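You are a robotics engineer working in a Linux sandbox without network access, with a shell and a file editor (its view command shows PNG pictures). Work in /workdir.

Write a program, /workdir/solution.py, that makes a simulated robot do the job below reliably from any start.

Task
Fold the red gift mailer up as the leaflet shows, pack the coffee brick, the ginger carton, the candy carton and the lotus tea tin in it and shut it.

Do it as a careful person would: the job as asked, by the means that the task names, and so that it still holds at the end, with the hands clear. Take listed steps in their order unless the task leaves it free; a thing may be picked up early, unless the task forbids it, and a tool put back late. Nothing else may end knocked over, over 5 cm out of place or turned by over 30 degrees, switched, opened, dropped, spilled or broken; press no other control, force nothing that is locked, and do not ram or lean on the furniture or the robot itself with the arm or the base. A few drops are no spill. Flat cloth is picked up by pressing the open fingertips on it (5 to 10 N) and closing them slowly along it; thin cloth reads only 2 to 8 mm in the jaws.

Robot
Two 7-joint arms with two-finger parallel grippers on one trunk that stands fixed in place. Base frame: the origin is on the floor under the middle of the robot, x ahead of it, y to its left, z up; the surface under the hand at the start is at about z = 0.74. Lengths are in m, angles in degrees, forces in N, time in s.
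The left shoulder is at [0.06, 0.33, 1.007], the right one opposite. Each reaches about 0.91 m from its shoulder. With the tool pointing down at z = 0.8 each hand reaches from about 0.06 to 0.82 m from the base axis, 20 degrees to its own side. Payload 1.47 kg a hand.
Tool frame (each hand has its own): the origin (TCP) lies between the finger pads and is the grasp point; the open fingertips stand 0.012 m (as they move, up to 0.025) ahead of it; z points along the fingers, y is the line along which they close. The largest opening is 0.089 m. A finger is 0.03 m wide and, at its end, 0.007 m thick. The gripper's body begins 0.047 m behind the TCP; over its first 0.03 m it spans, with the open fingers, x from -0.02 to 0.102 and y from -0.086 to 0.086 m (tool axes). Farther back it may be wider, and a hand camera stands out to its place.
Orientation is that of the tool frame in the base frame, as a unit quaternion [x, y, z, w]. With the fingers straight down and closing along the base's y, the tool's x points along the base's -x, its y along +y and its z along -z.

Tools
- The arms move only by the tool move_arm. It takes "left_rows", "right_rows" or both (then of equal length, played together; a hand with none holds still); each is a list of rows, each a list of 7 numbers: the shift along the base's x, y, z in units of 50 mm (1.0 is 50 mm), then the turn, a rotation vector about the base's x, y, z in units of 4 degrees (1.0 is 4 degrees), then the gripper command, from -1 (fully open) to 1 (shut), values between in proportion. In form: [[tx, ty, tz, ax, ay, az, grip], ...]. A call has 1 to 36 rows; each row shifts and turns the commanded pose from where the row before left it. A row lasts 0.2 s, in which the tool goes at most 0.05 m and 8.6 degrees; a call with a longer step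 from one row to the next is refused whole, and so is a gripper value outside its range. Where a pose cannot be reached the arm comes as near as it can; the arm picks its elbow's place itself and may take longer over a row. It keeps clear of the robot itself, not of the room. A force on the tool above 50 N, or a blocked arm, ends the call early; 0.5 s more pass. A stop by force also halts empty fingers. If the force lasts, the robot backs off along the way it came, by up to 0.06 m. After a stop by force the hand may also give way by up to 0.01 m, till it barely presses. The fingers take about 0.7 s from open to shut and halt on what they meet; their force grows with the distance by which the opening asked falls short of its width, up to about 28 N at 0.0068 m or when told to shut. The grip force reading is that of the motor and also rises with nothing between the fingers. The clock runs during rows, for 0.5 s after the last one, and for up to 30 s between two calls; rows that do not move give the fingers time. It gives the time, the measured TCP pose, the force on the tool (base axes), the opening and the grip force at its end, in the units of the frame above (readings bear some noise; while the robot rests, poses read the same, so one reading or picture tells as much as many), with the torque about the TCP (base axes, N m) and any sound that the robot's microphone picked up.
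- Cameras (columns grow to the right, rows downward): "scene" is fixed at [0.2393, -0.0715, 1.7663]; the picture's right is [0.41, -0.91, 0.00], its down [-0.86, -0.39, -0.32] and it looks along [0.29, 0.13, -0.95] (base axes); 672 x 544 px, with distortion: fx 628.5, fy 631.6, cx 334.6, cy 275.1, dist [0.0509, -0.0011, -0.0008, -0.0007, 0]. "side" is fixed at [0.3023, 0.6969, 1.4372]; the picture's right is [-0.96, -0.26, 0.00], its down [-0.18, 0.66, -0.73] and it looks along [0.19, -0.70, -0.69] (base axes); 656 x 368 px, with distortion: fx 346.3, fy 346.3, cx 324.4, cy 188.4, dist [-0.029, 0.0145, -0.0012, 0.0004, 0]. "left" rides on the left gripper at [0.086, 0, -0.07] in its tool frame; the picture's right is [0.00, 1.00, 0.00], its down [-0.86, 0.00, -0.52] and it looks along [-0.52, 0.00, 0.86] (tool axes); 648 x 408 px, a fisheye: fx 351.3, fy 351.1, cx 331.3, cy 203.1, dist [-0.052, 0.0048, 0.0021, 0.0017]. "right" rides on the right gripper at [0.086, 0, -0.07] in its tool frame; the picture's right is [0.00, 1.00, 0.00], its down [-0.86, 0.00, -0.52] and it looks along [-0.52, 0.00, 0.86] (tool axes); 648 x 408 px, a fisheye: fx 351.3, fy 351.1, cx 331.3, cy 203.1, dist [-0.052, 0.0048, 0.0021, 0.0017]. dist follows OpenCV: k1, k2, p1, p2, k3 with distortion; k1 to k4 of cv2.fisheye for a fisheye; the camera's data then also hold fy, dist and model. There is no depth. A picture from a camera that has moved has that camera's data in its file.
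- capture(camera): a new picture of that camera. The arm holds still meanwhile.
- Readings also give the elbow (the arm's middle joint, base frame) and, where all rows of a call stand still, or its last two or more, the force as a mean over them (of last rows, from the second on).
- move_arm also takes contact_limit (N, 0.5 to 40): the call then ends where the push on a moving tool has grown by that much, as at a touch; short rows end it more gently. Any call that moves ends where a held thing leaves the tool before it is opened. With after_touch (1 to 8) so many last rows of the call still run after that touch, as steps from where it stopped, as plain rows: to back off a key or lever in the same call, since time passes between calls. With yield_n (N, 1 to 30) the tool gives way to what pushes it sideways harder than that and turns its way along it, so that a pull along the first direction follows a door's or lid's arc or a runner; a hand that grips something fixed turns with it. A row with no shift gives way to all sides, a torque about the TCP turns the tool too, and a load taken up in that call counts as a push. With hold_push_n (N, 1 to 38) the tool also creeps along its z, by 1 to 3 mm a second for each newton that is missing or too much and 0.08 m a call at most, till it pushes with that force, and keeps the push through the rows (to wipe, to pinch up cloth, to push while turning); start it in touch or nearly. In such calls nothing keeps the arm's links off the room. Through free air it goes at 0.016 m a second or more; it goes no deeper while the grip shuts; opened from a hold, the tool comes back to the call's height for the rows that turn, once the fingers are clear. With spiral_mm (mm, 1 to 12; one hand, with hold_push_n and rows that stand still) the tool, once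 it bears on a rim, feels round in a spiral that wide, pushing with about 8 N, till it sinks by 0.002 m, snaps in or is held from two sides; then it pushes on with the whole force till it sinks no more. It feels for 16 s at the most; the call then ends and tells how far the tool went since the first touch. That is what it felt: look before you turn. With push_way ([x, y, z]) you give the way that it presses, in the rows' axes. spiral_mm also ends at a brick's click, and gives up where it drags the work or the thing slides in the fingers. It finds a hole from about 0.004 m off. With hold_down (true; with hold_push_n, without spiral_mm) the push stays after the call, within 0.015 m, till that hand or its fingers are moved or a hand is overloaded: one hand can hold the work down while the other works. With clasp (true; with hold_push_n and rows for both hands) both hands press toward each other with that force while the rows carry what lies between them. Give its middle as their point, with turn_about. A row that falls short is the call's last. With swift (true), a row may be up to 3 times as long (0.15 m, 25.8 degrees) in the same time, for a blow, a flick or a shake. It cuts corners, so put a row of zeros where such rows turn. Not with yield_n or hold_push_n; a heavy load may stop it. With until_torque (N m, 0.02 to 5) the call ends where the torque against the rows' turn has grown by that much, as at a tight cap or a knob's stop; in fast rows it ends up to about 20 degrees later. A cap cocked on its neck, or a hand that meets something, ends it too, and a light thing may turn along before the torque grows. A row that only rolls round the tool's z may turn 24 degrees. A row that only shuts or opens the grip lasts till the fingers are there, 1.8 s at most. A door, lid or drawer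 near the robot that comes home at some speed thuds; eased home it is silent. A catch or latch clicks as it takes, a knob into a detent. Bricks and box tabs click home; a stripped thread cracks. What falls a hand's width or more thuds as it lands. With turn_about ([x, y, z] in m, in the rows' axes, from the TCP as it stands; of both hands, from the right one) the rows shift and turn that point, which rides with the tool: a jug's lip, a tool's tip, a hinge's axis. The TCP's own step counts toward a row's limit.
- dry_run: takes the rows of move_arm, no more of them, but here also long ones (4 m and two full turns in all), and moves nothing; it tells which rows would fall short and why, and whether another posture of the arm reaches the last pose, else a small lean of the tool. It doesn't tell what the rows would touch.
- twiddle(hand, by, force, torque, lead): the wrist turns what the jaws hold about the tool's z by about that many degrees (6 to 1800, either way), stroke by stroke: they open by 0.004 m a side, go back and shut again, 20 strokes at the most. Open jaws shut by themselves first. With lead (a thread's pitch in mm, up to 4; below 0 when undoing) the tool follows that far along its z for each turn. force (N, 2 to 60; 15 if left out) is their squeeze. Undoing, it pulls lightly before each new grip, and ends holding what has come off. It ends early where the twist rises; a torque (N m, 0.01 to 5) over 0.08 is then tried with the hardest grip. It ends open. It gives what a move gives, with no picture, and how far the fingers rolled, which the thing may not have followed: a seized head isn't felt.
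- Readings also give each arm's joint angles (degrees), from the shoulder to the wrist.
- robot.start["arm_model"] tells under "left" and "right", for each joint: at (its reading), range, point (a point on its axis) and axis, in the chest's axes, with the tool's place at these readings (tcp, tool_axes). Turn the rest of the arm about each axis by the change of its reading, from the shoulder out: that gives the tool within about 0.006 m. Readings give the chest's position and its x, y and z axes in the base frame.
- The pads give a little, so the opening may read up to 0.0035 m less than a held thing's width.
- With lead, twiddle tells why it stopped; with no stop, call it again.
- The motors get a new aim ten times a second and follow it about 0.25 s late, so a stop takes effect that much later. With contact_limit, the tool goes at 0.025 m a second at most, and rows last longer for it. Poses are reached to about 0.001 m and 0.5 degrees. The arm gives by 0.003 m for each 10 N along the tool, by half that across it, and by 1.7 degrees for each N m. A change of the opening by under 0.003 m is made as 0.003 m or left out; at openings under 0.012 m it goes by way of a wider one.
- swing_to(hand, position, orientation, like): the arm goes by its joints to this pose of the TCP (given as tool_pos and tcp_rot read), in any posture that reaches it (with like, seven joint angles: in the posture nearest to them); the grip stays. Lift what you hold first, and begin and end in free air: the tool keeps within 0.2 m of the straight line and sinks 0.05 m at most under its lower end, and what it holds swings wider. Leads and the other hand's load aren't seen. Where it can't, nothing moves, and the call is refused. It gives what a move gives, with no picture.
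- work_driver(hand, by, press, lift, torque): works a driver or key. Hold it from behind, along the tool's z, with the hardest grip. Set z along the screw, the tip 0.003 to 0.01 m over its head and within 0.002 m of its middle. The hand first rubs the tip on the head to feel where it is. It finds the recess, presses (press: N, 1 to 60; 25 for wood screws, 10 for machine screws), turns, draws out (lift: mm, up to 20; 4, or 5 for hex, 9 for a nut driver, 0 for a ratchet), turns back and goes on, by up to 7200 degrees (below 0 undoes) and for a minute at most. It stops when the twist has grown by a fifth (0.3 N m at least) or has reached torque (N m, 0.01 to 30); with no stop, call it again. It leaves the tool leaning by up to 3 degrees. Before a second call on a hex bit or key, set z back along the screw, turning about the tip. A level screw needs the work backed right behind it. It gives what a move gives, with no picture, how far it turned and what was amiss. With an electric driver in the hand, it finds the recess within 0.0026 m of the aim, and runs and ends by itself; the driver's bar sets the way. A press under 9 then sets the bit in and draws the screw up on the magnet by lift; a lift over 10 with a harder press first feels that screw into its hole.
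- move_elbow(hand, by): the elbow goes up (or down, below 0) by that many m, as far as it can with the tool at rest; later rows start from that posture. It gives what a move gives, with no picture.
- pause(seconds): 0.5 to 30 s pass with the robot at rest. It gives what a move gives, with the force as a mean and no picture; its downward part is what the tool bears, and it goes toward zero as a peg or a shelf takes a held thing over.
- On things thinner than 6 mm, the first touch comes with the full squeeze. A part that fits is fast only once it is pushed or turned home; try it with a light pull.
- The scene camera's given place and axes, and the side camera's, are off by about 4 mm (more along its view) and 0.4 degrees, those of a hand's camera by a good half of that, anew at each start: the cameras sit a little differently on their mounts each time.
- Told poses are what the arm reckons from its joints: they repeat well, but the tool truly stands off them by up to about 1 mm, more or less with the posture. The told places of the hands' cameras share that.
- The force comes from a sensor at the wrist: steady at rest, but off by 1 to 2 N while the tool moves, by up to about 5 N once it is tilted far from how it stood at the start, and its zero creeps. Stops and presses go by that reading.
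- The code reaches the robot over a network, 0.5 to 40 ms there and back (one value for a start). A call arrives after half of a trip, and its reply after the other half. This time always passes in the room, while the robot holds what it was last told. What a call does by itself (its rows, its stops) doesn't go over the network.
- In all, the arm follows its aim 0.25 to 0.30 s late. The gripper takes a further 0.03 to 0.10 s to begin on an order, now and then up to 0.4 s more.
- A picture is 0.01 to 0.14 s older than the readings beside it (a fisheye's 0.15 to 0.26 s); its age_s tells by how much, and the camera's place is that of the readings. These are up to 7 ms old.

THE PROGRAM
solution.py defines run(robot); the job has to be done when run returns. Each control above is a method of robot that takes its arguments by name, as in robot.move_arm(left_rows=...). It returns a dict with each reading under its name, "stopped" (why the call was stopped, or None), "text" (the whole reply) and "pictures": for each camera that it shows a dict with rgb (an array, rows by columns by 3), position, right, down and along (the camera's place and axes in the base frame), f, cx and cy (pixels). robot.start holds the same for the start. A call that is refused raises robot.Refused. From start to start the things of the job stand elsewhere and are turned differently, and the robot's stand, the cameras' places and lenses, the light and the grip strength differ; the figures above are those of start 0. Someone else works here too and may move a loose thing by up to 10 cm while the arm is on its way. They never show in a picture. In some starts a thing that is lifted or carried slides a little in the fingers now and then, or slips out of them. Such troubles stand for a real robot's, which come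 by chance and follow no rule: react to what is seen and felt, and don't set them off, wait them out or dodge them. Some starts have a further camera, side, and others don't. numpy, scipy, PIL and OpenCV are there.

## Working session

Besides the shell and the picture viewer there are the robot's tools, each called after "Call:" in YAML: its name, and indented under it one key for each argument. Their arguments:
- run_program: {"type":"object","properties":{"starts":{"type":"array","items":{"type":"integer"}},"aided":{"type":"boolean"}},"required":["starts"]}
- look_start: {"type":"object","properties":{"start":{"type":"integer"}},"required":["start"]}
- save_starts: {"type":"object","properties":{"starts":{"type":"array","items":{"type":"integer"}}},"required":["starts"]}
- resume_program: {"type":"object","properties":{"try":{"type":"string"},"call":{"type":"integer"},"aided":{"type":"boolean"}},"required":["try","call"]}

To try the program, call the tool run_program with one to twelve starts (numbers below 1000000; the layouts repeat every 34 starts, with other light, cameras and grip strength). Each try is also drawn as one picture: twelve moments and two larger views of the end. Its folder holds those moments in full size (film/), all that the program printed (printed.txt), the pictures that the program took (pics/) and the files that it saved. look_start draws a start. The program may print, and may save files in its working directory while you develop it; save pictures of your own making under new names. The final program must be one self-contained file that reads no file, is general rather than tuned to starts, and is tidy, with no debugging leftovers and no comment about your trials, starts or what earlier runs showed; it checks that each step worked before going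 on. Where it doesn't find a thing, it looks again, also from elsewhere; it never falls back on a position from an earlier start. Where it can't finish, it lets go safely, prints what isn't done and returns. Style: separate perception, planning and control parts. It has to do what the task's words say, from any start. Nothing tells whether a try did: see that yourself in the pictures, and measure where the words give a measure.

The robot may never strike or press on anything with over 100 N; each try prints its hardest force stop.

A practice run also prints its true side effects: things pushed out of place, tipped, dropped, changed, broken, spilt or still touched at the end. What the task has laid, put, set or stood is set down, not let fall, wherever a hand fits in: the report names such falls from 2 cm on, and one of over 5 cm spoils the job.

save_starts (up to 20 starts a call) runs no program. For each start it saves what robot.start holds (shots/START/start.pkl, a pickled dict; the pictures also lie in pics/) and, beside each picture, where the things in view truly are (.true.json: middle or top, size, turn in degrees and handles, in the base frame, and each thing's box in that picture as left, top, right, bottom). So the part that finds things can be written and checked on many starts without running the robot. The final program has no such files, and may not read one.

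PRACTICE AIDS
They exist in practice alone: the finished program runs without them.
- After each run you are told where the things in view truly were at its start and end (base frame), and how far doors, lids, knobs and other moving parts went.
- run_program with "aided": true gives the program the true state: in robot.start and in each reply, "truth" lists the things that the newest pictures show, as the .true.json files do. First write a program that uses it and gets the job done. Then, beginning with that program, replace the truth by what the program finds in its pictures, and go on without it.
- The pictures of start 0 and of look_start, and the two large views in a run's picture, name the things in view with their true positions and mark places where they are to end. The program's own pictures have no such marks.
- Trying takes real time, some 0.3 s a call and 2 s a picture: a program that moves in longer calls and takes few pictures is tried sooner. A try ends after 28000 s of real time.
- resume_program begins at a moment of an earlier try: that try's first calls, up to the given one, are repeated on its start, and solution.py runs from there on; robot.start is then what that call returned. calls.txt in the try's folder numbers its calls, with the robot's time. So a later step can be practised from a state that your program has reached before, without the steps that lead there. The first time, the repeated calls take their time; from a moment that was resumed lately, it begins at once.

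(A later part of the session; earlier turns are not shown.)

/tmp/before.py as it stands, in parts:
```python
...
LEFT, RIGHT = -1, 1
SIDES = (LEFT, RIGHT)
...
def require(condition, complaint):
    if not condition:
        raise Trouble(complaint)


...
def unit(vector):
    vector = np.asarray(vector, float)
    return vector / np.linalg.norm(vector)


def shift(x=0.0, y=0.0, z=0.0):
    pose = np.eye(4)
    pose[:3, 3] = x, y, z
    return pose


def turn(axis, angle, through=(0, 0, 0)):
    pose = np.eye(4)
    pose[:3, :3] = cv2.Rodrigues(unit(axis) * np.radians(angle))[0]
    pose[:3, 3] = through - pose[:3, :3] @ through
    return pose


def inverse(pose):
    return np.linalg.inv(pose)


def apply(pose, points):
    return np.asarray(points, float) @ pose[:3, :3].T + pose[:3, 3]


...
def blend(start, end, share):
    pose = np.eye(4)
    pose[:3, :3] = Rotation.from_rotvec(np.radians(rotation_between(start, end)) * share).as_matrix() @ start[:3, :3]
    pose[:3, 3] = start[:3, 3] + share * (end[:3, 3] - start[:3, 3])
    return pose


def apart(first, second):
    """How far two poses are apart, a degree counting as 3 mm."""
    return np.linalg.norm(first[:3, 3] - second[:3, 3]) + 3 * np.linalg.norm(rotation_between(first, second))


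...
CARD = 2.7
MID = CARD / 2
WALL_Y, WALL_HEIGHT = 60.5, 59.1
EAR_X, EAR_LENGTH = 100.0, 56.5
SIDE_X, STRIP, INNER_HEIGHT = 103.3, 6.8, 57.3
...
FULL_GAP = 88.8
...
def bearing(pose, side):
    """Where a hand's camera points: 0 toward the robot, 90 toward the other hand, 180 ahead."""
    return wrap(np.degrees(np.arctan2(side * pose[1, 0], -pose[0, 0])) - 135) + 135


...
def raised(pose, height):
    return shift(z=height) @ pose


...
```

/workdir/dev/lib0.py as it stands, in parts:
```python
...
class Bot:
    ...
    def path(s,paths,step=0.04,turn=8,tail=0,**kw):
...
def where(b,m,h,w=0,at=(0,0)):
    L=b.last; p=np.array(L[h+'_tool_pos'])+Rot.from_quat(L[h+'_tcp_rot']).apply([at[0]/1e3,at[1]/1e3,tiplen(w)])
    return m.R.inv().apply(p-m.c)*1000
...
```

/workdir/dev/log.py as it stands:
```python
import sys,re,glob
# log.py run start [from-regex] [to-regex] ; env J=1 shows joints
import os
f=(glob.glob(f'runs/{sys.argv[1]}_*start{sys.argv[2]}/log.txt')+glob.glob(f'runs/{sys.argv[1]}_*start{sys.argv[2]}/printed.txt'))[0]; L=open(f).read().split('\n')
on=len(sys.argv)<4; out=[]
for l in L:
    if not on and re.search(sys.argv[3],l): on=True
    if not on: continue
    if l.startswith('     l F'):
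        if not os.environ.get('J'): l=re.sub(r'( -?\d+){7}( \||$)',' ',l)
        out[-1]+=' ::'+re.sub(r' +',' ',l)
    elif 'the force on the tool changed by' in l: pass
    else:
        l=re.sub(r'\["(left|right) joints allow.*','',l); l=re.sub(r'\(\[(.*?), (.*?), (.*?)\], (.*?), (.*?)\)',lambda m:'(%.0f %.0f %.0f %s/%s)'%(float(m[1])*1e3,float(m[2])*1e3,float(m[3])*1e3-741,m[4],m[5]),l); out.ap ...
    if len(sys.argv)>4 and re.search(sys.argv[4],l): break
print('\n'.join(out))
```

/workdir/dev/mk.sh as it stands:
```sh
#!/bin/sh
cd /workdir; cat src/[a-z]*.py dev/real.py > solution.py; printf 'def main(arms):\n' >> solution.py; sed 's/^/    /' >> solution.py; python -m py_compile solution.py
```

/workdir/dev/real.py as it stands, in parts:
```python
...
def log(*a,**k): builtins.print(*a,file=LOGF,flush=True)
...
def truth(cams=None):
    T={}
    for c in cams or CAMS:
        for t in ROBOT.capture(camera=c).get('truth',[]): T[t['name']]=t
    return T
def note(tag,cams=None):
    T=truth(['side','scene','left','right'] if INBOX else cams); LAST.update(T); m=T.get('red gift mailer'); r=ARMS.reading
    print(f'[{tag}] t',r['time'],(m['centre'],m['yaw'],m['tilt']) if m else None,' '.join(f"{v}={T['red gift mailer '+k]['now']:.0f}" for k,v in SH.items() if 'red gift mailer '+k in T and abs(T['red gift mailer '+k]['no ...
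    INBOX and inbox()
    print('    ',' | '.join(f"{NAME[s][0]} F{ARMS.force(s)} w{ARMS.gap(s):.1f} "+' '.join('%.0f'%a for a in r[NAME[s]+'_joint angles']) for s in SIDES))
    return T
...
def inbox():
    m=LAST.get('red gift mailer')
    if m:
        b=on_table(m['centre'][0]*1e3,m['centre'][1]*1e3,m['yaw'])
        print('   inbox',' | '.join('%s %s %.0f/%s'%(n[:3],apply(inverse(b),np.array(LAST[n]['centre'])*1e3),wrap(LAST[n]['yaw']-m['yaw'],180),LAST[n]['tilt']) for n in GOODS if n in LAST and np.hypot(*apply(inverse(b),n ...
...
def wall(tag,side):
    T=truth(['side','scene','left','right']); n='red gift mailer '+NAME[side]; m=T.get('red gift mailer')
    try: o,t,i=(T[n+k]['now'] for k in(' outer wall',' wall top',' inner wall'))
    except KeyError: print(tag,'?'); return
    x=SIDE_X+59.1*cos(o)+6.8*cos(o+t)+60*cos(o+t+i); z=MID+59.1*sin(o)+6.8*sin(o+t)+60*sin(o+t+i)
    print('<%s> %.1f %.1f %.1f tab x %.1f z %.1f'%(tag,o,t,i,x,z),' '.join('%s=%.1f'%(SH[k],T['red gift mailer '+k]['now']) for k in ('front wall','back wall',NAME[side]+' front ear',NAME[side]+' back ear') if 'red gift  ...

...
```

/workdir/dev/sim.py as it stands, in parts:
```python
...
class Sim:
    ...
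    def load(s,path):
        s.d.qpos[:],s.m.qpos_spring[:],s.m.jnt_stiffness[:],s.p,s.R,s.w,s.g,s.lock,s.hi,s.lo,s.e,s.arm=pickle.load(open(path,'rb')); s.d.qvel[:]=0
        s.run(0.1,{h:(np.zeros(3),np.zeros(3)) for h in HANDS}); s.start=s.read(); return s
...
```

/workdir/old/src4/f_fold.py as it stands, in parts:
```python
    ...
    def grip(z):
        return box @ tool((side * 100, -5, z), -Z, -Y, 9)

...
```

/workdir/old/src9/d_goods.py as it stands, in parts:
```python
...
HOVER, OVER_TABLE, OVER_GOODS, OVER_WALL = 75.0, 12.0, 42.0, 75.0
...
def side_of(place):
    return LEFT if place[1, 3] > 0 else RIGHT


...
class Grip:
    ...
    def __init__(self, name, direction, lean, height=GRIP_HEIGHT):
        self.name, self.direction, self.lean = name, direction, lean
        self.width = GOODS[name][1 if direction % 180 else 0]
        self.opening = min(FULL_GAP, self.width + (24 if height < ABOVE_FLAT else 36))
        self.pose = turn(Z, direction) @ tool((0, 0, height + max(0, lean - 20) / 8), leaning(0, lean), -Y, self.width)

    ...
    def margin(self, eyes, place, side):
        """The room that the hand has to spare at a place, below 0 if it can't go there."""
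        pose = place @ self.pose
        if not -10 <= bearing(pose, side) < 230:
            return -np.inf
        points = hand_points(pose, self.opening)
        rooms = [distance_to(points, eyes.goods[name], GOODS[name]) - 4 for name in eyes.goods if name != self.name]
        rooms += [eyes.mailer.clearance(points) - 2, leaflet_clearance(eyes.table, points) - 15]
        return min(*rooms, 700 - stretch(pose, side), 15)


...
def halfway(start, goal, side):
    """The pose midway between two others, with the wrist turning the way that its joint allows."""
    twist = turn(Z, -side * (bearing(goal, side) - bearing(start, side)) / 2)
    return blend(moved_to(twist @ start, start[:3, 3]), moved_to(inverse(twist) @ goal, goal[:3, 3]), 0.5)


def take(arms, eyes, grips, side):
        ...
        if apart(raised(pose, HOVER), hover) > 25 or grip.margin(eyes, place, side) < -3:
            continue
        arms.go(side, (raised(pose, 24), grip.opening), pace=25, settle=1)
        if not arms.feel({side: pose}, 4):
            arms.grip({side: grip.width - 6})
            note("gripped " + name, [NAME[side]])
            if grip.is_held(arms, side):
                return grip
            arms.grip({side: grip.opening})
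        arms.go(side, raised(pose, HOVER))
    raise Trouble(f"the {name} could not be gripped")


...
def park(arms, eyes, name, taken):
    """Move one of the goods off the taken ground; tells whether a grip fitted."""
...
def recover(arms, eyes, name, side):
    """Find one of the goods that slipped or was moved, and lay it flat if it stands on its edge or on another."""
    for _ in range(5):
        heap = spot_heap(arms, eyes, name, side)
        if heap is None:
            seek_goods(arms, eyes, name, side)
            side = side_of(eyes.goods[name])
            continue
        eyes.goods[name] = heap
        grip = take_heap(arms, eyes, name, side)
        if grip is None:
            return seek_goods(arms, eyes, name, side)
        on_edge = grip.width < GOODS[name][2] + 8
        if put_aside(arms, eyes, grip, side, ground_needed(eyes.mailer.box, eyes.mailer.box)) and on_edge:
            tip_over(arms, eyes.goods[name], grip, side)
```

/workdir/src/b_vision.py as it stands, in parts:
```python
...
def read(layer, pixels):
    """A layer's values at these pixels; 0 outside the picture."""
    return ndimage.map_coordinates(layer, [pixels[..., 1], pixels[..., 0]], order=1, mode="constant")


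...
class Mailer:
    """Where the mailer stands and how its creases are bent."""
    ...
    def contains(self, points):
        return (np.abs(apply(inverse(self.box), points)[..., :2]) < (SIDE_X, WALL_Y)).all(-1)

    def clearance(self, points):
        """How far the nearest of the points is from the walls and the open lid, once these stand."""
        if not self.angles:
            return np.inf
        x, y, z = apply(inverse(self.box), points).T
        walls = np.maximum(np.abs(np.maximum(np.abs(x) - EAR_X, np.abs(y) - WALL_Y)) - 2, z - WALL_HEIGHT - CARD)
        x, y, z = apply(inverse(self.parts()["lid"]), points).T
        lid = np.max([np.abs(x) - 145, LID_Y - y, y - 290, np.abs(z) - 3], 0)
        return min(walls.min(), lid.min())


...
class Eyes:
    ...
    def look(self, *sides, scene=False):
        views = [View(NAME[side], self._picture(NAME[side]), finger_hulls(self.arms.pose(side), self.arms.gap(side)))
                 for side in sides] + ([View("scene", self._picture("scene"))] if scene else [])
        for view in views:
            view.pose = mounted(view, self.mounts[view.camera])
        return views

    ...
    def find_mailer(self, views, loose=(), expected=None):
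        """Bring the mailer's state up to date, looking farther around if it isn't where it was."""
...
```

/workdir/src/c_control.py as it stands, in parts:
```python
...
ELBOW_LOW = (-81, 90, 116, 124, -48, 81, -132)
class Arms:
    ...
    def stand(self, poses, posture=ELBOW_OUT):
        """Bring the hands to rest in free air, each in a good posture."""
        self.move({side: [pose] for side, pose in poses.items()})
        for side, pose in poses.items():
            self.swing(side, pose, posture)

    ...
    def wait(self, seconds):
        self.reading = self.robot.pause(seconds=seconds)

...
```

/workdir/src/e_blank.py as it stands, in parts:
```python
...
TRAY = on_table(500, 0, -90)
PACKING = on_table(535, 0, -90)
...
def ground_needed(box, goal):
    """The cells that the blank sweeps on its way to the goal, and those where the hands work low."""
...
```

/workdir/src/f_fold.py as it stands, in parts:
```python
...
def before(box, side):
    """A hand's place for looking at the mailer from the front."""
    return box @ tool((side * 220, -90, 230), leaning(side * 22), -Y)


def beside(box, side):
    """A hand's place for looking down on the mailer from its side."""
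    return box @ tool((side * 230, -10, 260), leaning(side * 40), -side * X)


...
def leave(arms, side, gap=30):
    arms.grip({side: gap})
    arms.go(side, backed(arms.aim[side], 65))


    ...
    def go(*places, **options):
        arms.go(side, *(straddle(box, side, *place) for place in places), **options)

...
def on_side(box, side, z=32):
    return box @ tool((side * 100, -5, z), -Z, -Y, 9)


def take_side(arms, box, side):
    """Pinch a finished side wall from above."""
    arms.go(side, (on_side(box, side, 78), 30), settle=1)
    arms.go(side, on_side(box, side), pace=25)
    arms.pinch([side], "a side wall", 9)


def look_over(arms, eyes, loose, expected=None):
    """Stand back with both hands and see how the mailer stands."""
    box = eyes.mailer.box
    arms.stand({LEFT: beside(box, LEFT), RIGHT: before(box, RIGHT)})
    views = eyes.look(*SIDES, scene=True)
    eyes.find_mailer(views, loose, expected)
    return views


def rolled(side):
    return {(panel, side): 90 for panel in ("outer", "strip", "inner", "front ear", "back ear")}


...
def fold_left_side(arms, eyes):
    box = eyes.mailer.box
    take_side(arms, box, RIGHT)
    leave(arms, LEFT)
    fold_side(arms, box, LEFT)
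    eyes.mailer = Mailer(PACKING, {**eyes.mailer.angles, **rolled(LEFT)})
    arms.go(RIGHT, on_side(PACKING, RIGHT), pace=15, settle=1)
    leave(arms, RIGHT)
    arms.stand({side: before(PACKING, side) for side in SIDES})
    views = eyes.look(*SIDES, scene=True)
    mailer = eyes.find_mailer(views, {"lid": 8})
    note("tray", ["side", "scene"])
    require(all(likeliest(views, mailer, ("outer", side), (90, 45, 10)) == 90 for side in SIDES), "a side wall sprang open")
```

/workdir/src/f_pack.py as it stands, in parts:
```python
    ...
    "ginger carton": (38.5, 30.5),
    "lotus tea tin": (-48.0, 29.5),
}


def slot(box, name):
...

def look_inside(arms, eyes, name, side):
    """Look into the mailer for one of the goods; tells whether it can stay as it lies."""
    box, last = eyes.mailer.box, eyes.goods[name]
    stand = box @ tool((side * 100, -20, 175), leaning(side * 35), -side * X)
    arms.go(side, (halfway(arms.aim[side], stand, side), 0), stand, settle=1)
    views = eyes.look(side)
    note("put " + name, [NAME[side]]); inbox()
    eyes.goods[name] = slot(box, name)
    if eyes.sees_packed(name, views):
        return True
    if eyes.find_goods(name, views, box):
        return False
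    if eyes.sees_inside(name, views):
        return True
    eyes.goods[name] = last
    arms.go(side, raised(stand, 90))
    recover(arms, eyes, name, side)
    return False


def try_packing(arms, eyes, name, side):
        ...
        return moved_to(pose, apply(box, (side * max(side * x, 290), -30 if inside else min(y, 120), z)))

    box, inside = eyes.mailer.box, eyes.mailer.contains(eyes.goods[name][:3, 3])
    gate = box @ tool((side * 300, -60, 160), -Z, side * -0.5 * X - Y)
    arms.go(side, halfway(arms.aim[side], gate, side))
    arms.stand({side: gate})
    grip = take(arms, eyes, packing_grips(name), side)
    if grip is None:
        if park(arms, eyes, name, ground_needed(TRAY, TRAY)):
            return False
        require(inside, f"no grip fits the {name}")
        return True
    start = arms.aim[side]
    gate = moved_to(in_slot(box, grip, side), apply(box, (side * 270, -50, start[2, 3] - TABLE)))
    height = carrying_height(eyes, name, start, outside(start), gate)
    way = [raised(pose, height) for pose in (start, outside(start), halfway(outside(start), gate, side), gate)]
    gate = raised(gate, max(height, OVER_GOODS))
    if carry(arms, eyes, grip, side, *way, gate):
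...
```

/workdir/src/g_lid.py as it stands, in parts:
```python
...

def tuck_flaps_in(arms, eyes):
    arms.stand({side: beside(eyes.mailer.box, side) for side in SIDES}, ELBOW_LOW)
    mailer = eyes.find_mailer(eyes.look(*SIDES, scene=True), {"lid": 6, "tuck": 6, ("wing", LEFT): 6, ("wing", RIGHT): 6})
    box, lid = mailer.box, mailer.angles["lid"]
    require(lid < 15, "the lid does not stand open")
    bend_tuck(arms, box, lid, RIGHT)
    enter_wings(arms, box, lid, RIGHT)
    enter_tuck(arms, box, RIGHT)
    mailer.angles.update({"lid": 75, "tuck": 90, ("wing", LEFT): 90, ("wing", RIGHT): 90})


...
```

View /workdir/view/m152.png

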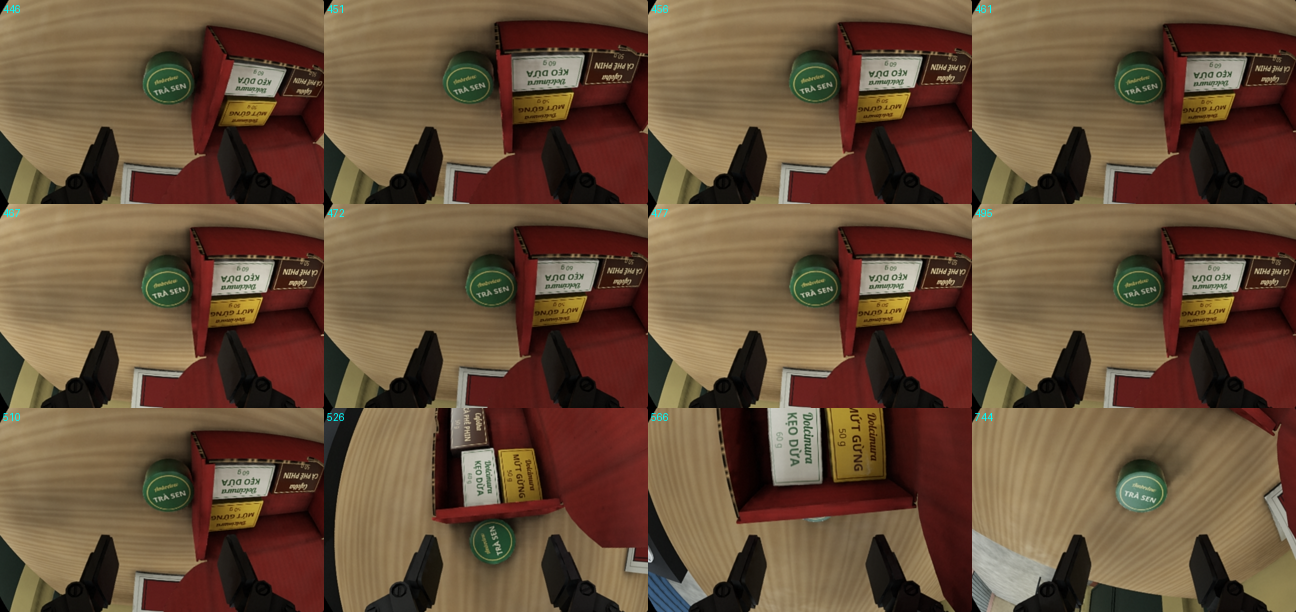

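```bash
cd /workdir; ls runs/084_start152/pics | grep png | awk -F_ '$1>=405 && $1<=450' | tr '\n' ' '; cat > /tmp/mont.py <<'EOF'
import sys,glob,cv2,numpy as np,os
run,a,b,out=sys.argv[1],int(sys.argv[2]),int(sys.argv[3]),sys.argv[4]
fs=[f for f in sorted(glob.glob(f'runs/{run}/pics/*.png')) if a<=int(os.path.basename(f).split('_')[0])<=b]
if len(sys.argv)>5: fs=[f for f in fs if any(k in os.path.basename(f) for k in sys.argv[5].split(','))]
ims=[]
for f in fs[:16]:
    im=cv2.resize(cv2.imread(f),(324,204)); cv2.putText(im,os.path.basename(f)[:-4],(2,14),0,0.45,(255,255,0),1); ims.append(im)
while len(ims)%4: ims.append(np.zeros_like(ims[0]))
cv2.imwrite(out,np.vstack([np.hstack(ims[i:i+4]) for i in range(0,len(ims),4)]))
EOF
cp /tmp/mont.py dev/mont.py; python dev/mont.py 084_start152 405 446 view/m152b.png
```

```text
410_right.png 416_right.png 417_left.png 418_scene.png 423_right.png 426_right.png 428_right.png 434_right.png 441_right.png 446_right.png 
```

View /workdir/view/m152b.png

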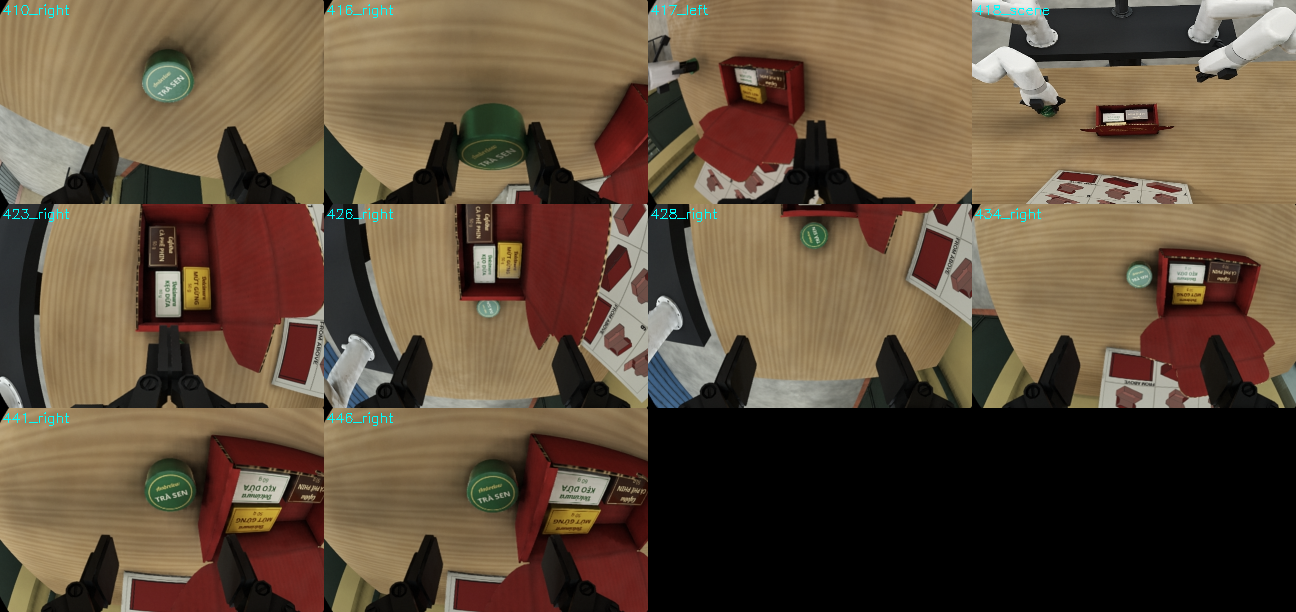

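```bash
cd /workdir; ls runs/*/s8.pkl | tail -20; for r in $(ls runs/*/s8.pkl | tail -6); do d=$(dirname $r); echo $d; grep KEPT $d/log.txt | tr '\n' ';'; echo; done
```

```text
runs/065_start3/s8.pkl
runs/065_start46/s8.pkl
runs/065_start54/s8.pkl
runs/065_start55/s8.pkl
runs/065_start61/s8.pkl
runs/070_start54/s8.pkl
runs/065_start3
KEPT laid 150.9;KEPT s1 258.6;KEPT s2 330.9;KEPT s3 421.5;KEPT s4 647.4;KEPT s5 675.0;KEPT s6 703.1;KEPT s7 731.4;KEPT s8 762.0;KEPT s9 844.3;KEPT s10 865.8;
runs/065_start46
KEPT laid 128.3;KEPT s1 237.1;KEPT s2 309.9;KEPT s3 402.9;KEPT s4 477.5;KEPT s5 505.2;KEPT s6 534.1;KEPT s7 562.8;KEPT s8 593.7;KEPT s9 676.9;KEPT s10 699.6;
runs/065_start54
KEPT laid 101.4;KEPT s1 211.0;KEPT s2 283.9;KEPT s3 369.5;KEPT s4 537.8;KEPT s5 565.8;KEPT s6 592.7;KEPT s7 624.3;KEPT s8 727.7;KEPT s9 809.5;KEPT s10 834.6;
runs/065_start55
KEPT laid 103.4;KEPT s1 209.2;KEPT s2 282.6;KEPT s3 407.6;KEPT s4 457.1;KEPT s5 485.8;KEPT s6 514.0;KEPT s7 543.8;KEPT s8 574.3;KEPT s9 657.2;KEPT s10 679.4;
runs/065_start61
KEPT laid 108.6;KEPT s1 214.5;KEPT s2 287.0;KEPT s3 375.9;KEPT s4 413.0;KEPT s5 442.1;KEPT s6 471.0;KEPT s7 499.2;KEPT s8 527.9;KEPT s9 610.7;KEPT s10 636.7;
runs/070_start54
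KEPT s5 778.0;KEPT s6 835.2;KEPT s7 880.6;KEPT s8 922.3;
```

```bash
cd /workdir; grep -h "slipped out" -B3 -A1 runs/0[5-7]*/log.txt 2>/dev/null | cut -c1-220 | head -80
```

```text
[resumed] t 145.1 ([0.492, 0.004, 0.741], -89.0, 0) F=65 rf=-3
     l F[-0.1  0.6  0.2] w0.0 -55 44 128 138 -65 78 9 | r F[ 0.6 -0.9 -0.5] w60.0 -70 28 78 100 13 70 1
Trouble: the blank slipped out of the fingers
[trouble] t 145.1 ([0.492, 0.004, 0.741], -89.0, 0) F=65 rf=-3
--
   >> 143.9 heard: thud
[dropped] t 145.4 ([0.402, 0.001, 0.742], -89.0, 0) F=65 rf=-4
     l F[ 0.3  0.1 -0.4] w44.7 -55 43 128 137 -64 79 9 | r F[ 0.7 -1.  -0.6] w60.0 -70 28 78 100 13 70 0
Trouble: the blank slipped out of the fingers
[trouble] t 148.0 ([0.402, 0.001, 0.742], -89.0, 0) F=65 rf=-4
--
     l F[-0.2 -0.   0. ] w44.7 -34 54 90 116 -49 78 -15 | r F[ 0.5 -2.  -1.9] w3.3 -53 79 77 94 7 59 -57
[back up] t 158.8 ([0.438, -0.001, 0.758], -90.0, 15) F=80 B=9 L=83
     l F[-0.1  0.2  0.1] w0.0 -32 49 78 130 -78 57 5 | r F[ 0.6 -2.  -1. ] w3.3 -77 90 78 131 -16 30 -106
Trouble: the blank slipped out of the fingers
[trouble] t 158.8 ([0.438, -0.001, 0.758], -90.0, 15) F=80 B=9 L=83
--
     l F[ 0.7  0.4 -0.8] w2.7 7 -35 46 143 2 43 -40 | r F[ 0.6 -2.2 -1.8] w60.3 -50 76 74 89 18 67 -31
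[back up] t 314.3 ([0.49, 0.0, 0.761], -93.0, 19) F=97 L=100 Ro=2 Lo=2 rw=7
     l F[-11.    7.6  12.5] w3.9 15 14 26 135 -34 26 -22 | r F[ 9.3 -4.2  1.9] w10.8 -78 91 78 131 -17 30 -107
Trouble: the blank slipped out of the fingers
[trouble] t 314.3 ([0.49, 0.0, 0.761], -93.0, 19) F=97 L=100 Ro=2 Lo=2 rw=7
--
     l F[ 0.5  0.2 -0.8] w2.7 -55 43 128 137 -64 78 9 | r F[ 0.8 -2.3 -1.7] w60.0 -45 82 64 83 24 72 -10
[dropped] t 153.5 ([0.483, 0.0, 0.785], -91.0, 44) F=80 L=5
     l F[-0.1 -0.   0. ] w44.7 -34 54 90 116 -48 77 -15 | r F[ 0.4 -2.1 -1.8] w3.3 -54 79 77 94 8 59 -58
Trouble: the blank slipped out of the fingers
[trouble] t 158.5 ([0.411, -0.019, 0.883], -78.0, 37) F=80 B=-2 rw=-35
```

```bash
cd /workdir; grep -h "see mailer" runs/065_start*/log.txt runs/06[34]_start*/log.txt | grep " T=" | cut -c1-110 | head -30; for s in 61 55 46; do echo start $s; python - <<EOF
import re,pickle
L=[l.split() for l in open('runs/065_start$s/calls.txt') if l[0].isdigit()]
for l in open('runs/065_start$s/log.txt'):
    if l.startswith('KEPT') and l.split()[1] in('s5','s6','s7','s8','s9'):
        t=float(l.split()[2]); print(l.split()[1],t,[ (c[0],c[1],c[3]) for c in L if abs(float(c[1])-t)<0.25][:6])
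d=pickle.load(open('runs/065_start$s/s5.pkl','rb')); print({k:v[:2,3].round() for k,v in d['goods'].items()})
EOF
done
```

```text
   see mailer [534.2  -0.7 -90.8] err [ 0.2  0.3 -0.8] L=-9(?) T=1(0) lw=-0(0) rw=2(1) n 279 0.72
   see mailer [534.3   0.3 -90.2] err [ 0.3 -0.7 -0.2] L=-8(?) T=2(-0) lw=2(0) rw=3(1) n 419 0.89
   see mailer [538.6  -0.3 -90.8] err [4.6 0.7 0.2] L=-10(?) T=0(-0) lw=5(0) rw=3(0) n 338 0.79
   see mailer [534.5   3.7 -90.7] err [-0.5  0.7  0.3] L=-7(?) T=1(-0) lw=1(0) rw=2(1) n 338 0.85
   see mailer [535.6   3.3 -90.8] err [-0.4  1.3  0.2] L=-9(?) T=1(-0) lw=1(0) rw=2(1) n 421 0.93
   see mailer [487.4   6.  -90.1] err [ 0.4 -0.  -0.1] L=-9(?) T=1(-0) lw=2(0) rw=2(1) n 473 0.95
start 61
s5 442.1 [('387', '442.1', 'move_arm')]
s6 471.0 [('409', '471.0', 'move_arm')]
s7 499.2 [('431', '499.2', 'move_arm')]
s8 527.9 [('453', '527.9', 'move_arm')]
s9 610.7 [('510', '610.7', 'move_arm'), ('511', '610.7', 'capture'), ('512', '610.7', 'capture')]
{'coffee brick': array([511.,  36.]), 'ginger carton': array([576., 370.]), 'candy carton': array([ 725., -526.]), 'lotus tea tin': array([ 558., -419.])}
start 55
s5 485.8 [('420', '485.8', 'move_arm')]
s6 514.0 [('442', '514.0', 'move_arm')]
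s7 543.8 [('464', '543.8', 'move_arm')]
s8 574.3 [('486', '574.3', 'move_arm')]
s9 657.2 [('543', '657.2', 'move_arm'), ('544', '657.3', 'capture'), ('545', '657.3', 'capture')]
{'coffee brick': array([511.,  36.]), 'ginger carton': array([693., 304.]), 'candy carton': array([ 494., -415.]), 'lotus tea tin': array([ 720., -350.])}
start 46
s5 505.2 [('446', '505.2', 'move_arm')]
s6 534.1 [('468', '534.1', 'move_arm')]
s7 562.8 [('490', '562.8', 'move_arm')]
s8 593.7 [('512', '593.7', 'move_arm')]
s9 676.9 [('569', '676.9', 'move_arm'), ('570', '676.9', 'capture'), ('571', '677.0', 'capture')]
{'coffee brick': array([510.,  36.]), 'ginger carton': array([390., 304.]), 'candy carton': array([ 298., -387.]), 'lotus tea tin': array([ 503., -419.])}
```

```bash
cd /workdir; python - <<'EOF'
import re
def sub(path, old, new):
    s=open(path).read(); assert s.count(old)==1,(path,old,s.count(old)); open(path,'w').write(s.replace(old,new))
sub('src/b_vision.py','''        """How far the nearest of the points is from the walls and the open lid, once these stand."""
        if not self.angles:
            return np.inf
        x, y, z = apply(inverse(self.box), points).T
        walls = np.maximum(np.abs(np.maximum(np.abs(x) - EAR_X, np.abs(y) - WALL_Y)) - 2, z - WALL_HEIGHT - CARD)
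''','''        """How far a hand's points are from the walls and the open lid, once these stand; none if astride a wall."""
        if not self.angles:
            return np.inf
        x, y, z = apply(inverse(self.box), points).T
        if len(set(self.contains(points[z < WALL_HEIGHT - 5]))) > 1:
            return -np.inf
        across, along = np.abs(x) - EAR_X, np.abs(y) - WALL_Y
        walls = np.where(across > along, np.abs(across) - STRIP / 2 - MID, np.abs(along) - MID)
        walls = np.maximum(walls, z - WALL_HEIGHT - CARD)
''')
sub('src/d_goods.py','''        self.name, self.direction, self.lean = name, direction, lean
''','''        self.name, self.direction, self.lean, self.failures = name, direction, lean, 0
''')
sub('src/d_goods.py','''        if not -10 <= bearing(pose, side) < 230:
''','''        if self.failures > 1 or not -10 <= bearing(pose, side) < 230:
''')
sub('src/d_goods.py','''            arms.grip({side: grip.opening})
        arms.go(side, raised(pose, HOVER))
''','''            arms.grip({side: grip.opening})
        grip.failures += 1
        arms.go(side, raised(pose, HOVER))
''')
sub('src/f_fold.py','''def look_over(arms''','''def draw_mailer(arms, eyes, goal, side):
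    """Slide the folded tray to a place by its pinched side wall and let go."""
    eyes.mailer.box = goal
    arms.go(side, on_side(goal, side), pace=15, settle=1)
    leave(arms, side)


def shift_mailer(arms, eyes, goal, side):
    box = eyes.mailer.box
    arms.go(side, halfway(arms.aim[side], before(box, side), side))
    arms.stand({side: before(box, side)})
    take_side(arms, box, side)
    draw_mailer(arms, eyes, goal, side)
    arms.go(side, before(goal, side))


def look_over(arms''')
sub('src/f_fold.py','''    eyes.mailer = Mailer(PACKING, {**eyes.mailer.angles, **rolled(LEFT)})
    arms.go(RIGHT, on_side(PACKING, RIGHT), pace=15, settle=1)
    leave(arms, RIGHT)
''','''    eyes.mailer.angles.update(rolled(LEFT))
    draw_mailer(arms, eyes, PACKING, RIGHT)
''')
sub('src/g_lid.py','''def tuck_flaps_in(arms, eyes):
    arms.stand({side: beside(eyes.mailer.box, side) for side in SIDES}, ELBOW_LOW)
    mailer = eyes.find_mailer(eyes.look(*SIDES, scene=True), {"lid": 6, "tuck": 6, ("wing", LEFT): 6, ("wing", RIGHT): 6})
    box, lid = mailer.box, mailer.angles["lid"]
    require(lid < 15, "the lid does not stand open")
''','''def look_at_lid(arms, eyes):
    arms.stand({side: beside(eyes.mailer.box, side) for side in SIDES}, ELBOW_LOW)
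    mailer = eyes.find_mailer(eyes.look(*SIDES, scene=True), {"lid": 6, "tuck": 6, ("wing", LEFT): 6, ("wing", RIGHT): 6})
    require(mailer.angles["lid"] < 15, "the lid does not stand open")
    return mailer


def tuck_flaps_in(arms, eyes):
    mailer = look_at_lid(arms, eyes)
    if apart(mailer.box, PACKING) > 30:
        shift_mailer(arms, eyes, PACKING, side_of(mailer.box))
        mailer = look_at_lid(arms, eyes)
    box, lid = mailer.box, mailer.angles["lid"]
''')
EOF
sed -n 1,5p runs/065_start61/calls.txt
```

```text
1 1.9 s swing_to
2 4.8 s swing_to
3 6.9 s swing_to
4 9.8 s swing_to
5 12.6 s move_arm
```

```bash
cd /workdir; cat > dev/stage_carry.txt <<'EOF'
_carry=carry
def staged(arms, eyes, grip, side, *path):
    if STAGE.get(grip.name) and len(path)==3:
        x,spin=STAGE[grip.name].pop(0)
        a,b=path[0],path[1]
        xa,xb=(side*apply(inverse(eyes.mailer.box),(p@inverse(grip.pose))[:3,3])[0] for p in (a,b))
        p=blend(a,b,(x-xa)/(xb-xa)); p=turn(Z,spin,(p@inverse(grip.pose))[:3,3])@p
        arms.go(side,a,p,pace=30,settle=1)
        arms.grip({side: min(FULL_GAP,grip.width+12)}); arms.wait(1)
        T=truth(['side','scene','left','right']); t=T.get(grip.name)
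        log('STAGED',grip.name,x,spin,t and (apply(inverse(eyes.mailer.box),np.array(t['centre'])*1e3),t['yaw'],t['tilt']))
        return _carry(arms, eyes, grip, side, p)
    return _carry(arms, eyes, grip, side, *path)
globals()['carry']=staged
EOF
(echo "restore('065_start61/s6'); STAGE={'ginger carton':[(145,0),(146,45),(128,0),(115,0)],'lotus tea tin':[(142,0),(132,0),(120,0),(110,0)]}"; cat dev/stage_carry.txt; echo "job(7,11)") | sh dev/mk.sh
```

```text
(no output)
```

Call:
resume_program:
  try: "065_start61"
  call: 409
  aided: true

```text
start 61: the program ran to its end; ended at 608 s after 136 calls; force stops 0; side effects: tet ginger was dropped, not set down; ginger carton was let fall 7 cm into its place; picture: runs/085_start61/film.png
truly, at the start (base frame, m): red gift mailer middle [0.532, -0.109, 0.741], turned -69.0 degrees; coffee brick middle [0.603, 0.157, 0.753], turned -71.0 degrees; red gift mailer inside top [0.536, -0.107, 0.743], turned -69.0 degrees; ginger carton middle [0.557, 0.268, 0.752], turned 12.0 degrees; candy carton middle [0.729, -0.528, 0.751], turned 137.0 degrees; lotus tea tin middle [0.559, -0.421, 0.753], turned 124.0 degrees; red gift mailer right front ear middle [0.495, -0.259, 0.741], turned to -0.0 degrees (shut 90.0, open 0.0); red gift mailer right inner wall middle [0.604, -0.293, 0.741], turned to 0.0 degrees (shut 90.0, open 0.0); red gift mailer right wall top middle [0.592, -0.263, 0.741], turned to 0.0 degrees (shut 90.0, open 0.0); red gift mailer right outer wall middle [0.58, -0.233, 0.741], turned to -0.0 degrees (shut 90.0, open 0.0); red gift mailer left inner wall middle [0.461, 0.076, 0.741], turned to 0.0 degrees (shut 90.0, open 0.0); red gift mailer front wall middle [0.449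, -0.141, 0.741], turned to 0.0 degrees (shut 90.0, open 0.0); red gift mailer left wall top middle [0.473, 0.046, 0.741], turned to 0.0 degrees (shut 90.0, open 0.0); red gift mailer left front ear middle [0.404, -0.022, 0.741], turned to -0.0 degrees (shut 90.0, open 0.0); red gift mailer left outer wall middle [0.485, 0.016, 0.741], turned to -0.0 degrees (shut 90.0, open 0.0); red gift mailer right back ear middle [0.661, -0.195, 0.741], turned to 0.0 degrees (shut 90.0, open 0.0)
truly, at the end (base frame, m): red gift mailer middle [0.536, 0.001, 0.741], turned -91.0 degrees; coffee brick middle [0.51, 0.036, 0.756], turned -91.0 degrees; red gift mailer inside top [0.54, 0.001, 0.743], turned -91.0 degrees; ginger carton middle [0.522, 0.146, 0.752], turned 140.0 degrees; candy carton middle [0.518, -0.046, 0.754], turned 89.0 degrees; lotus tea tin middle [0.559, -0.421, 0.753], turned 124.0 degrees; red gift mailer left lid wing middle [0.609, 0.114, 0.86], turned to 0.1 degrees (shut 90.0, open 0.0); red gift mailer right lid wing middle [0.606, -0.114, 0.86], turned to 1.3 degrees (shut 90.0, open 0.0); red gift mailer left wall top middle [0.537, 0.101, 0.8], turned to 92.6 degrees (shut 90.0, open 0.0); red gift mailer right wall top middle [0.535, -0.099, 0.8], turned to 91.3 degrees (shut 90.0, open 0.0); red gift mailer right front ear middle [0.501, -0.099, 0.77], turned to 89.5 degrees (shut 90.0, open 0.0); red gift mailer left outer wall middle [0.537, 0.105, 0.771], turned to 89.5 degrees (shut 90.0, open 0.0); red gift mailer tuck flap middle [0.622, 0.0, 0.942], turned to -0.0 degrees (shut 90.0, open 0.0); red gift mailer right outer wall middle [0.535, -0.103, 0.771], turned to 89.5 degrees (shut 90.0, open 0.0); red gift mailer left inner wall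 middle [0.537, 0.097, 0.771], turned to 86.7 degrees (shut 90.0, open 0.0); red gift mailer right inner wall middle [0.535, -0.095, 0.771], turned to 88.0 degrees (shut 90.0, open 0.0)
truly, parts that move: red gift mailer right front ear turns from 90 (shut) to 0 (open) degrees: -0 at the start, -31 to 157.8 on the way, 89.5 at the end; red gift mailer right inner wall turns from 90 (shut) to 0 (open) degrees: 0 at the start, 0 to 107.8 on the way, 88 at the end; red gift mailer right wall top turns from 90 (shut) to 0 (open) degrees: 0 at the start, 0 to 95.1 on the way, 91.3 at the end; red gift mailer right outer wall turns from 90 (shut) to 0 (open) degrees: -0 at the start, -0 to 90.5 on the way, 89.5 at the end; red gift mailer left inner wall turns from 90 (shut) to 0 (open) degrees: 0 at the start, 0 to 109.6 on the way, 86.7 at the end; red gift mailer front wall turns from 90 (shut) to 0 (open) degrees: 0 at the start, 0 to 139 on the way, 89.3 at the end; red gift mailer left wall top turns from 90 (shut) to 0 (open) degrees: 0 at the start, 0 to 98.1 on the way, 92.6 at the end; red gift mailer left front ear turns from 90 (shut) to 0 (open) degrees: -0 at the start, -6.5 to 157 on the way, 89.5 at the end
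NOT DONE pack the ginger carton
```

```bash
cd /workdir; python dev/log.py 085 61 | cut -c1-190; ls runs/085_start61/pics | grep png | tr '\n' ' '
```

```text
 see ginger carton [575.7 370.9 90.5] err [0.7 1.9 0.5] n 42 0.91 like 0.99
[gripped ginger carton] t 480.4 (536 1 0 -91.0/0) Ro=90 Rt=91 Ri=88 Lo=90 Lt=93 Li=87 rf=90 lb=90 :: l F[ 0. -0.1 1.2] w69.3 r F[0.1 0. 0.4] w0.0 
 slide [ 0.9 -0.1 0.3 1.3] 16 1.0
 inhand ginger carton [-0.6 1.6 -1.1] yaw -0 tilt 0
 see mailer [535.6 2.1 -90.8] err [-0.4 1.1 0.2] L=-9(?) n 396 0.96
STAGED ginger carton 145 0 (array([-143.7, -11.6, 12. ]), 88.0, 0)
The ginger carton slipped out of the fingers.
[put ginger carton] t 494.6 (536 1 0 -91.0/0) F=89 B=89 L=-9 Rt=91 Lo=90 Lt=93 Li=87 :: l F[0.3 0. 0.3] w0.0 r F[ 0.4 -0.1 0.5] w0.0 
 inbox cof [-34.5 -26.6 16. ] 0/0 | gin [-144.8 -12.5 12. ] -1/0 | can [ 47.3 -17.2 14. ] 0/0
 packed ginger carton red 1.00 like 0.00
 see ginger carton [561. 90. -36.] err [ 35. -56. 56.] n 0 0.00 like 0.07
 inside ginger carton 0.0
 heap ginger carton 597 [527.7 146. 775. ] {'name': 'ginger carton', 'centre': [0.526, 0.146, 0.752], 'size': [0.07, 0.044, 0.024], 'yaw': 88.0, 'tilt': 0, 'foot_top_z': [0.74, 0.764]}
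 heap ginger carton 658 [528.2 148.8 775. ] {'name': 'ginger carton', 'centre': [0.526, 0.146, 0.752], 'size': [0.07, 0.044, 0.024], 'yaw': 88.0, 'tilt': 0, 'foot_top_z': [0.74, 0.764]}
 see ginger carton [527.1 148.1 -92. ] err [1.1 2.1 0. ] n 28 0.90 like 0.48
 see ginger carton [526.8 148. -92.1] err [ 0.8 2. -0.1] n 17 0.68 like 0.72
[gripped ginger carton] t 515.3 (536 1 0 -91.0/0) F=89 B=89 L=-9 Rt=91 Lo=90 Lt=93 Li=87 :: l F[0.2 0.3 1.5] w43.6 r F[ 0.1 -0.2 0.5] w0.0 
set down at [-0.2 -0.4 -0.5] [ 0.3 -0.2 0.6]
 see ginger carton [576.1 304.4 -90. ] err [0.1 1.4 0. ] n 44 0.96 like 1.00
[gripped ginger carton] t 534.7 (536 1 0 -91.0/0) B=89 L=-9 Ro=90 Rt=91 Lo=90 Lt=93 Li=87 :: l F[0.1 0.1 0.6] w69.3 r F[ 0.1 -0. 0.2] w0.0 
 slide [-0.6 0.3 0. 1.4] 16 0.8888888888888888
 inhand ginger carton [ 0.2 0. -0.2] yaw -0 tilt 0
 see mailer [535.3 2.1 -90.9] err [-0.7 1.1 0.1] L=-9(?) n 396 0.97
STAGED ginger carton 146 45 (array([-143.7, -15.5, 12. ]), 140.0, 0)
The ginger carton slipped out of the fingers.
[put ginger carton] t 547.5 (536 1 0 -91.0/0) F=89 B=89 L=-9 Rt=91 Lo=90 Lt=93 Li=87 :: l F[0.3 0. 0. ] w0.0 r F[ 0.1 -0.1 0.5] w0.0 
 inbox cof [-34.5 -26.6 16. ] 0/0 | gin [-144.7 -16.5 12. ] 51/0 | can [ 47.3 -17.2 14. ] 0/0
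 packed ginger carton red 1.00 like 0.00
 see ginger carton [561. 95. -36.] err [ 39. -51. 4.] n 0 0.00 like 0.07
 inside ginger carton 0.0
 heap ginger carton 638 [523.3 140.7 775. ] {'name': 'ginger carton', 'centre': [0.522, 0.146, 0.752], 'size': [0.07, 0.044, 0.024], 'yaw': 140.0, 'tilt': 0, 'foot_top_z': [0.74, 0.764]}
 heap ginger carton 635 [526.9 145. 775. ] {'name': 'ginger carton', 'centre': [0.522, 0.146, 0.752], 'size': [0.07, 0.044, 0.024], 'yaw': 140.0, 'tilt': 0, 'foot_top_z': [0.74, 0.764]}
 see ginger carton [522.7 147.4 -40.3] err [ 0.7 1.4 -0.3] n 28 0.97 like 0.59
Trouble: no grip fits the ginger carton
[trouble] t 560.4 (536 1 0 -91.0/0) L=-9 Ro=90 Rt=91 Ri=88 Lo=90 Lt=93 Li=87 :: l F[0.5 0.5 0.3] w88.9 r F[0.2 0.1 0.4] w0.0 
 see mailer [535.5 2.3 -90.9] err [-0.5 1.3 0.1] F=90(?) B=89(?) L=-9(?) n 457 0.95
Trouble: no grip fits the ginger carton
[trouble] t 575.0 (536 1 0 -91.0/0) Ro=90 Rt=91 Ri=88 Lo=90 Lt=93 Li=87 rf=90 rb=90 :: l F[0.4 0.2 0.2] w88.9 r F[ 0. -0.1 0.3] w0.0 
 see mailer [535.5 2.2 -90.8] err [-0.5 1.2 0.2] F=90(?) B=89(?) L=-9(?) n 445 0.95
Trouble: no grip fits the ginger carton
[trouble] t 589.3 (536 1 0 -91.0/0) Ro=90 Rt=91 Ri=88 Lo=90 Lt=93 Li=87 rf=90 rb=90 :: l F[0.5 0.1 0.3] w88.9 r F[ 0.4 -0.3 0.6] w0.0 
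 see mailer [535.4 2.2 -90.8] err [-0.6 1.2 0.2] F=90(?) B=89(?) L=-9(?) n 450 0.96
Trouble: no grip fits the ginger carton
[trouble] t 603.6 (536 1 0 -91.0/0) Ro=90 Rt=91 Ri=88 Lo=90 Lt=93 Li=87 rf=90 rb=90 :: l F[0.6 0.2 0.4] w88.9 r F[0.5 0.1 0.4] w0.0 
NOT DONE pack the ginger carton

458_left.png 462_left.png 464_left.png 465_right.png 466_scene.png 470_side.png 471_scene.png 472_left.png 473_right.png 478_left.png 479_left.png 482_left.png 484_left.png 486_left.png 492_left.png 497_left.png 508_left.png 512_left.png 514_left.png 515_right.png 516_scene.png 520_side.png 521_scene.png 522_left.png 523_right.png 528_left.png 529_left.png 532_left.png 534_left.png 536_left.png 541_side.png 542_scene.png 550_left.png 551_right.png 552_scene.png 556_side.png 557_scene.png 565_left.png 566_right.png 567_scene.png 571_side.png 572_scene.png 580_left.png 581_right.png 582_scene.png 586_side.png 587_scene.png 
```

```bash
cd /workdir; python - <<'EOF'
def sub(path, old, new):
    s=open(path).read(); assert s.count(old)==1,(path,old,s.count(old)); open(path,'w').write(s.replace(old,new))
sub('src/f_fold.py','''    """Slide the folded tray to a place by its pinched side wall and let go."""
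    eyes.mailer.box = goal
''','''    """Slide the folded tray, with what is in it, to a place by its pinched side wall and let go."""
    for name, place in eyes.goods.items():
        if eyes.mailer.contains(place[:3, 3]):
            eyes.goods[name] = goal @ inverse(eyes.mailer.box) @ place
    eyes.mailer.box = goal
''')
sub('src/f_fold.py','''def shift_mailer(arms, eyes, goal, side):
    box = eyes.mailer.box
    arms.go(side, halfway(arms.aim[side], before(box, side), side))
    arms.stand({side: before(box, side)})
    take_side(arms, box, side)
    draw_mailer(arms, eyes, goal, side)
    arms.go(side, before(goal, side))


''','')
sub('src/f_pack.py','''def look_inside(''','''def shift_mailer(arms, eyes, goal, side):
    watch = before(eyes.mailer.box, side)
    arms.go(side, halfway(arms.aim[side], watch, side))
    arms.stand({side: watch})
    take_side(arms, eyes.find_mailer(eyes.look(side, scene=True), {"lid": 4}).box, side)
    draw_mailer(arms, eyes, goal, side)
    arms.go(side, before(goal, side))
    note("shifted", ["side", "scene"]); inbox()


def make_room(arms, eyes, name):
    """Draw the folded tray away from one of the goods if that lies against it; tells whether it did."""
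    box = eyes.mailer.box
    spot = apply(inverse(box), eyes.goods[name][:3, 3])[:2]
    beyond = spot - np.clip(spot, (-SIDE_X, -WALL_Y), (SIDE_X, WALL_Y))
    if ("outer", LEFT) not in eyes.mailer.angles or not 0 < np.linalg.norm(beyond) < ELBOW_ROOM:
        return False
    shift_mailer(arms, eyes, box @ shift(*-ELBOW_ROOM * unit(beyond)), LEFT if spot[0] > 0 else RIGHT)
    return True


def look_inside(''')
sub('src/f_pack.py','''    "lotus tea tin": (-48.0, 29.5),
}
''','''    "lotus tea tin": (-48.0, 29.5),
}
FINGER_ROOM = 55.0
''')
s=open('src/f_pack.py').read().replace('ELBOW_ROOM','FINGER_ROOM'); open('src/f_pack.py','w').write(s)
sub('src/f_pack.py','''        if park(arms, eyes, name, ground_needed(TRAY, TRAY)):
''','''        if make_room(arms, eyes, name) or park(arms, eyes, name, ground_needed(TRAY, TRAY)):
''')
sub('src/d_goods.py','''        eyes.goods[name] = heap
        grip = take_heap''','''        eyes.goods[name] = heap
        if make_room(arms, eyes, name):
            continue
        grip = take_heap''')
EOF
(echo "restore('065_start61/s6'); STAGE={'ginger carton':[(146,45),(128,0),(115,0)],'lotus tea tin':[(138,0),(122,0),(112,0)]}"; cat dev/stage_carry.txt; echo "job(7,11)") | sh dev/mk.sh
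```

```text
(no output)
```

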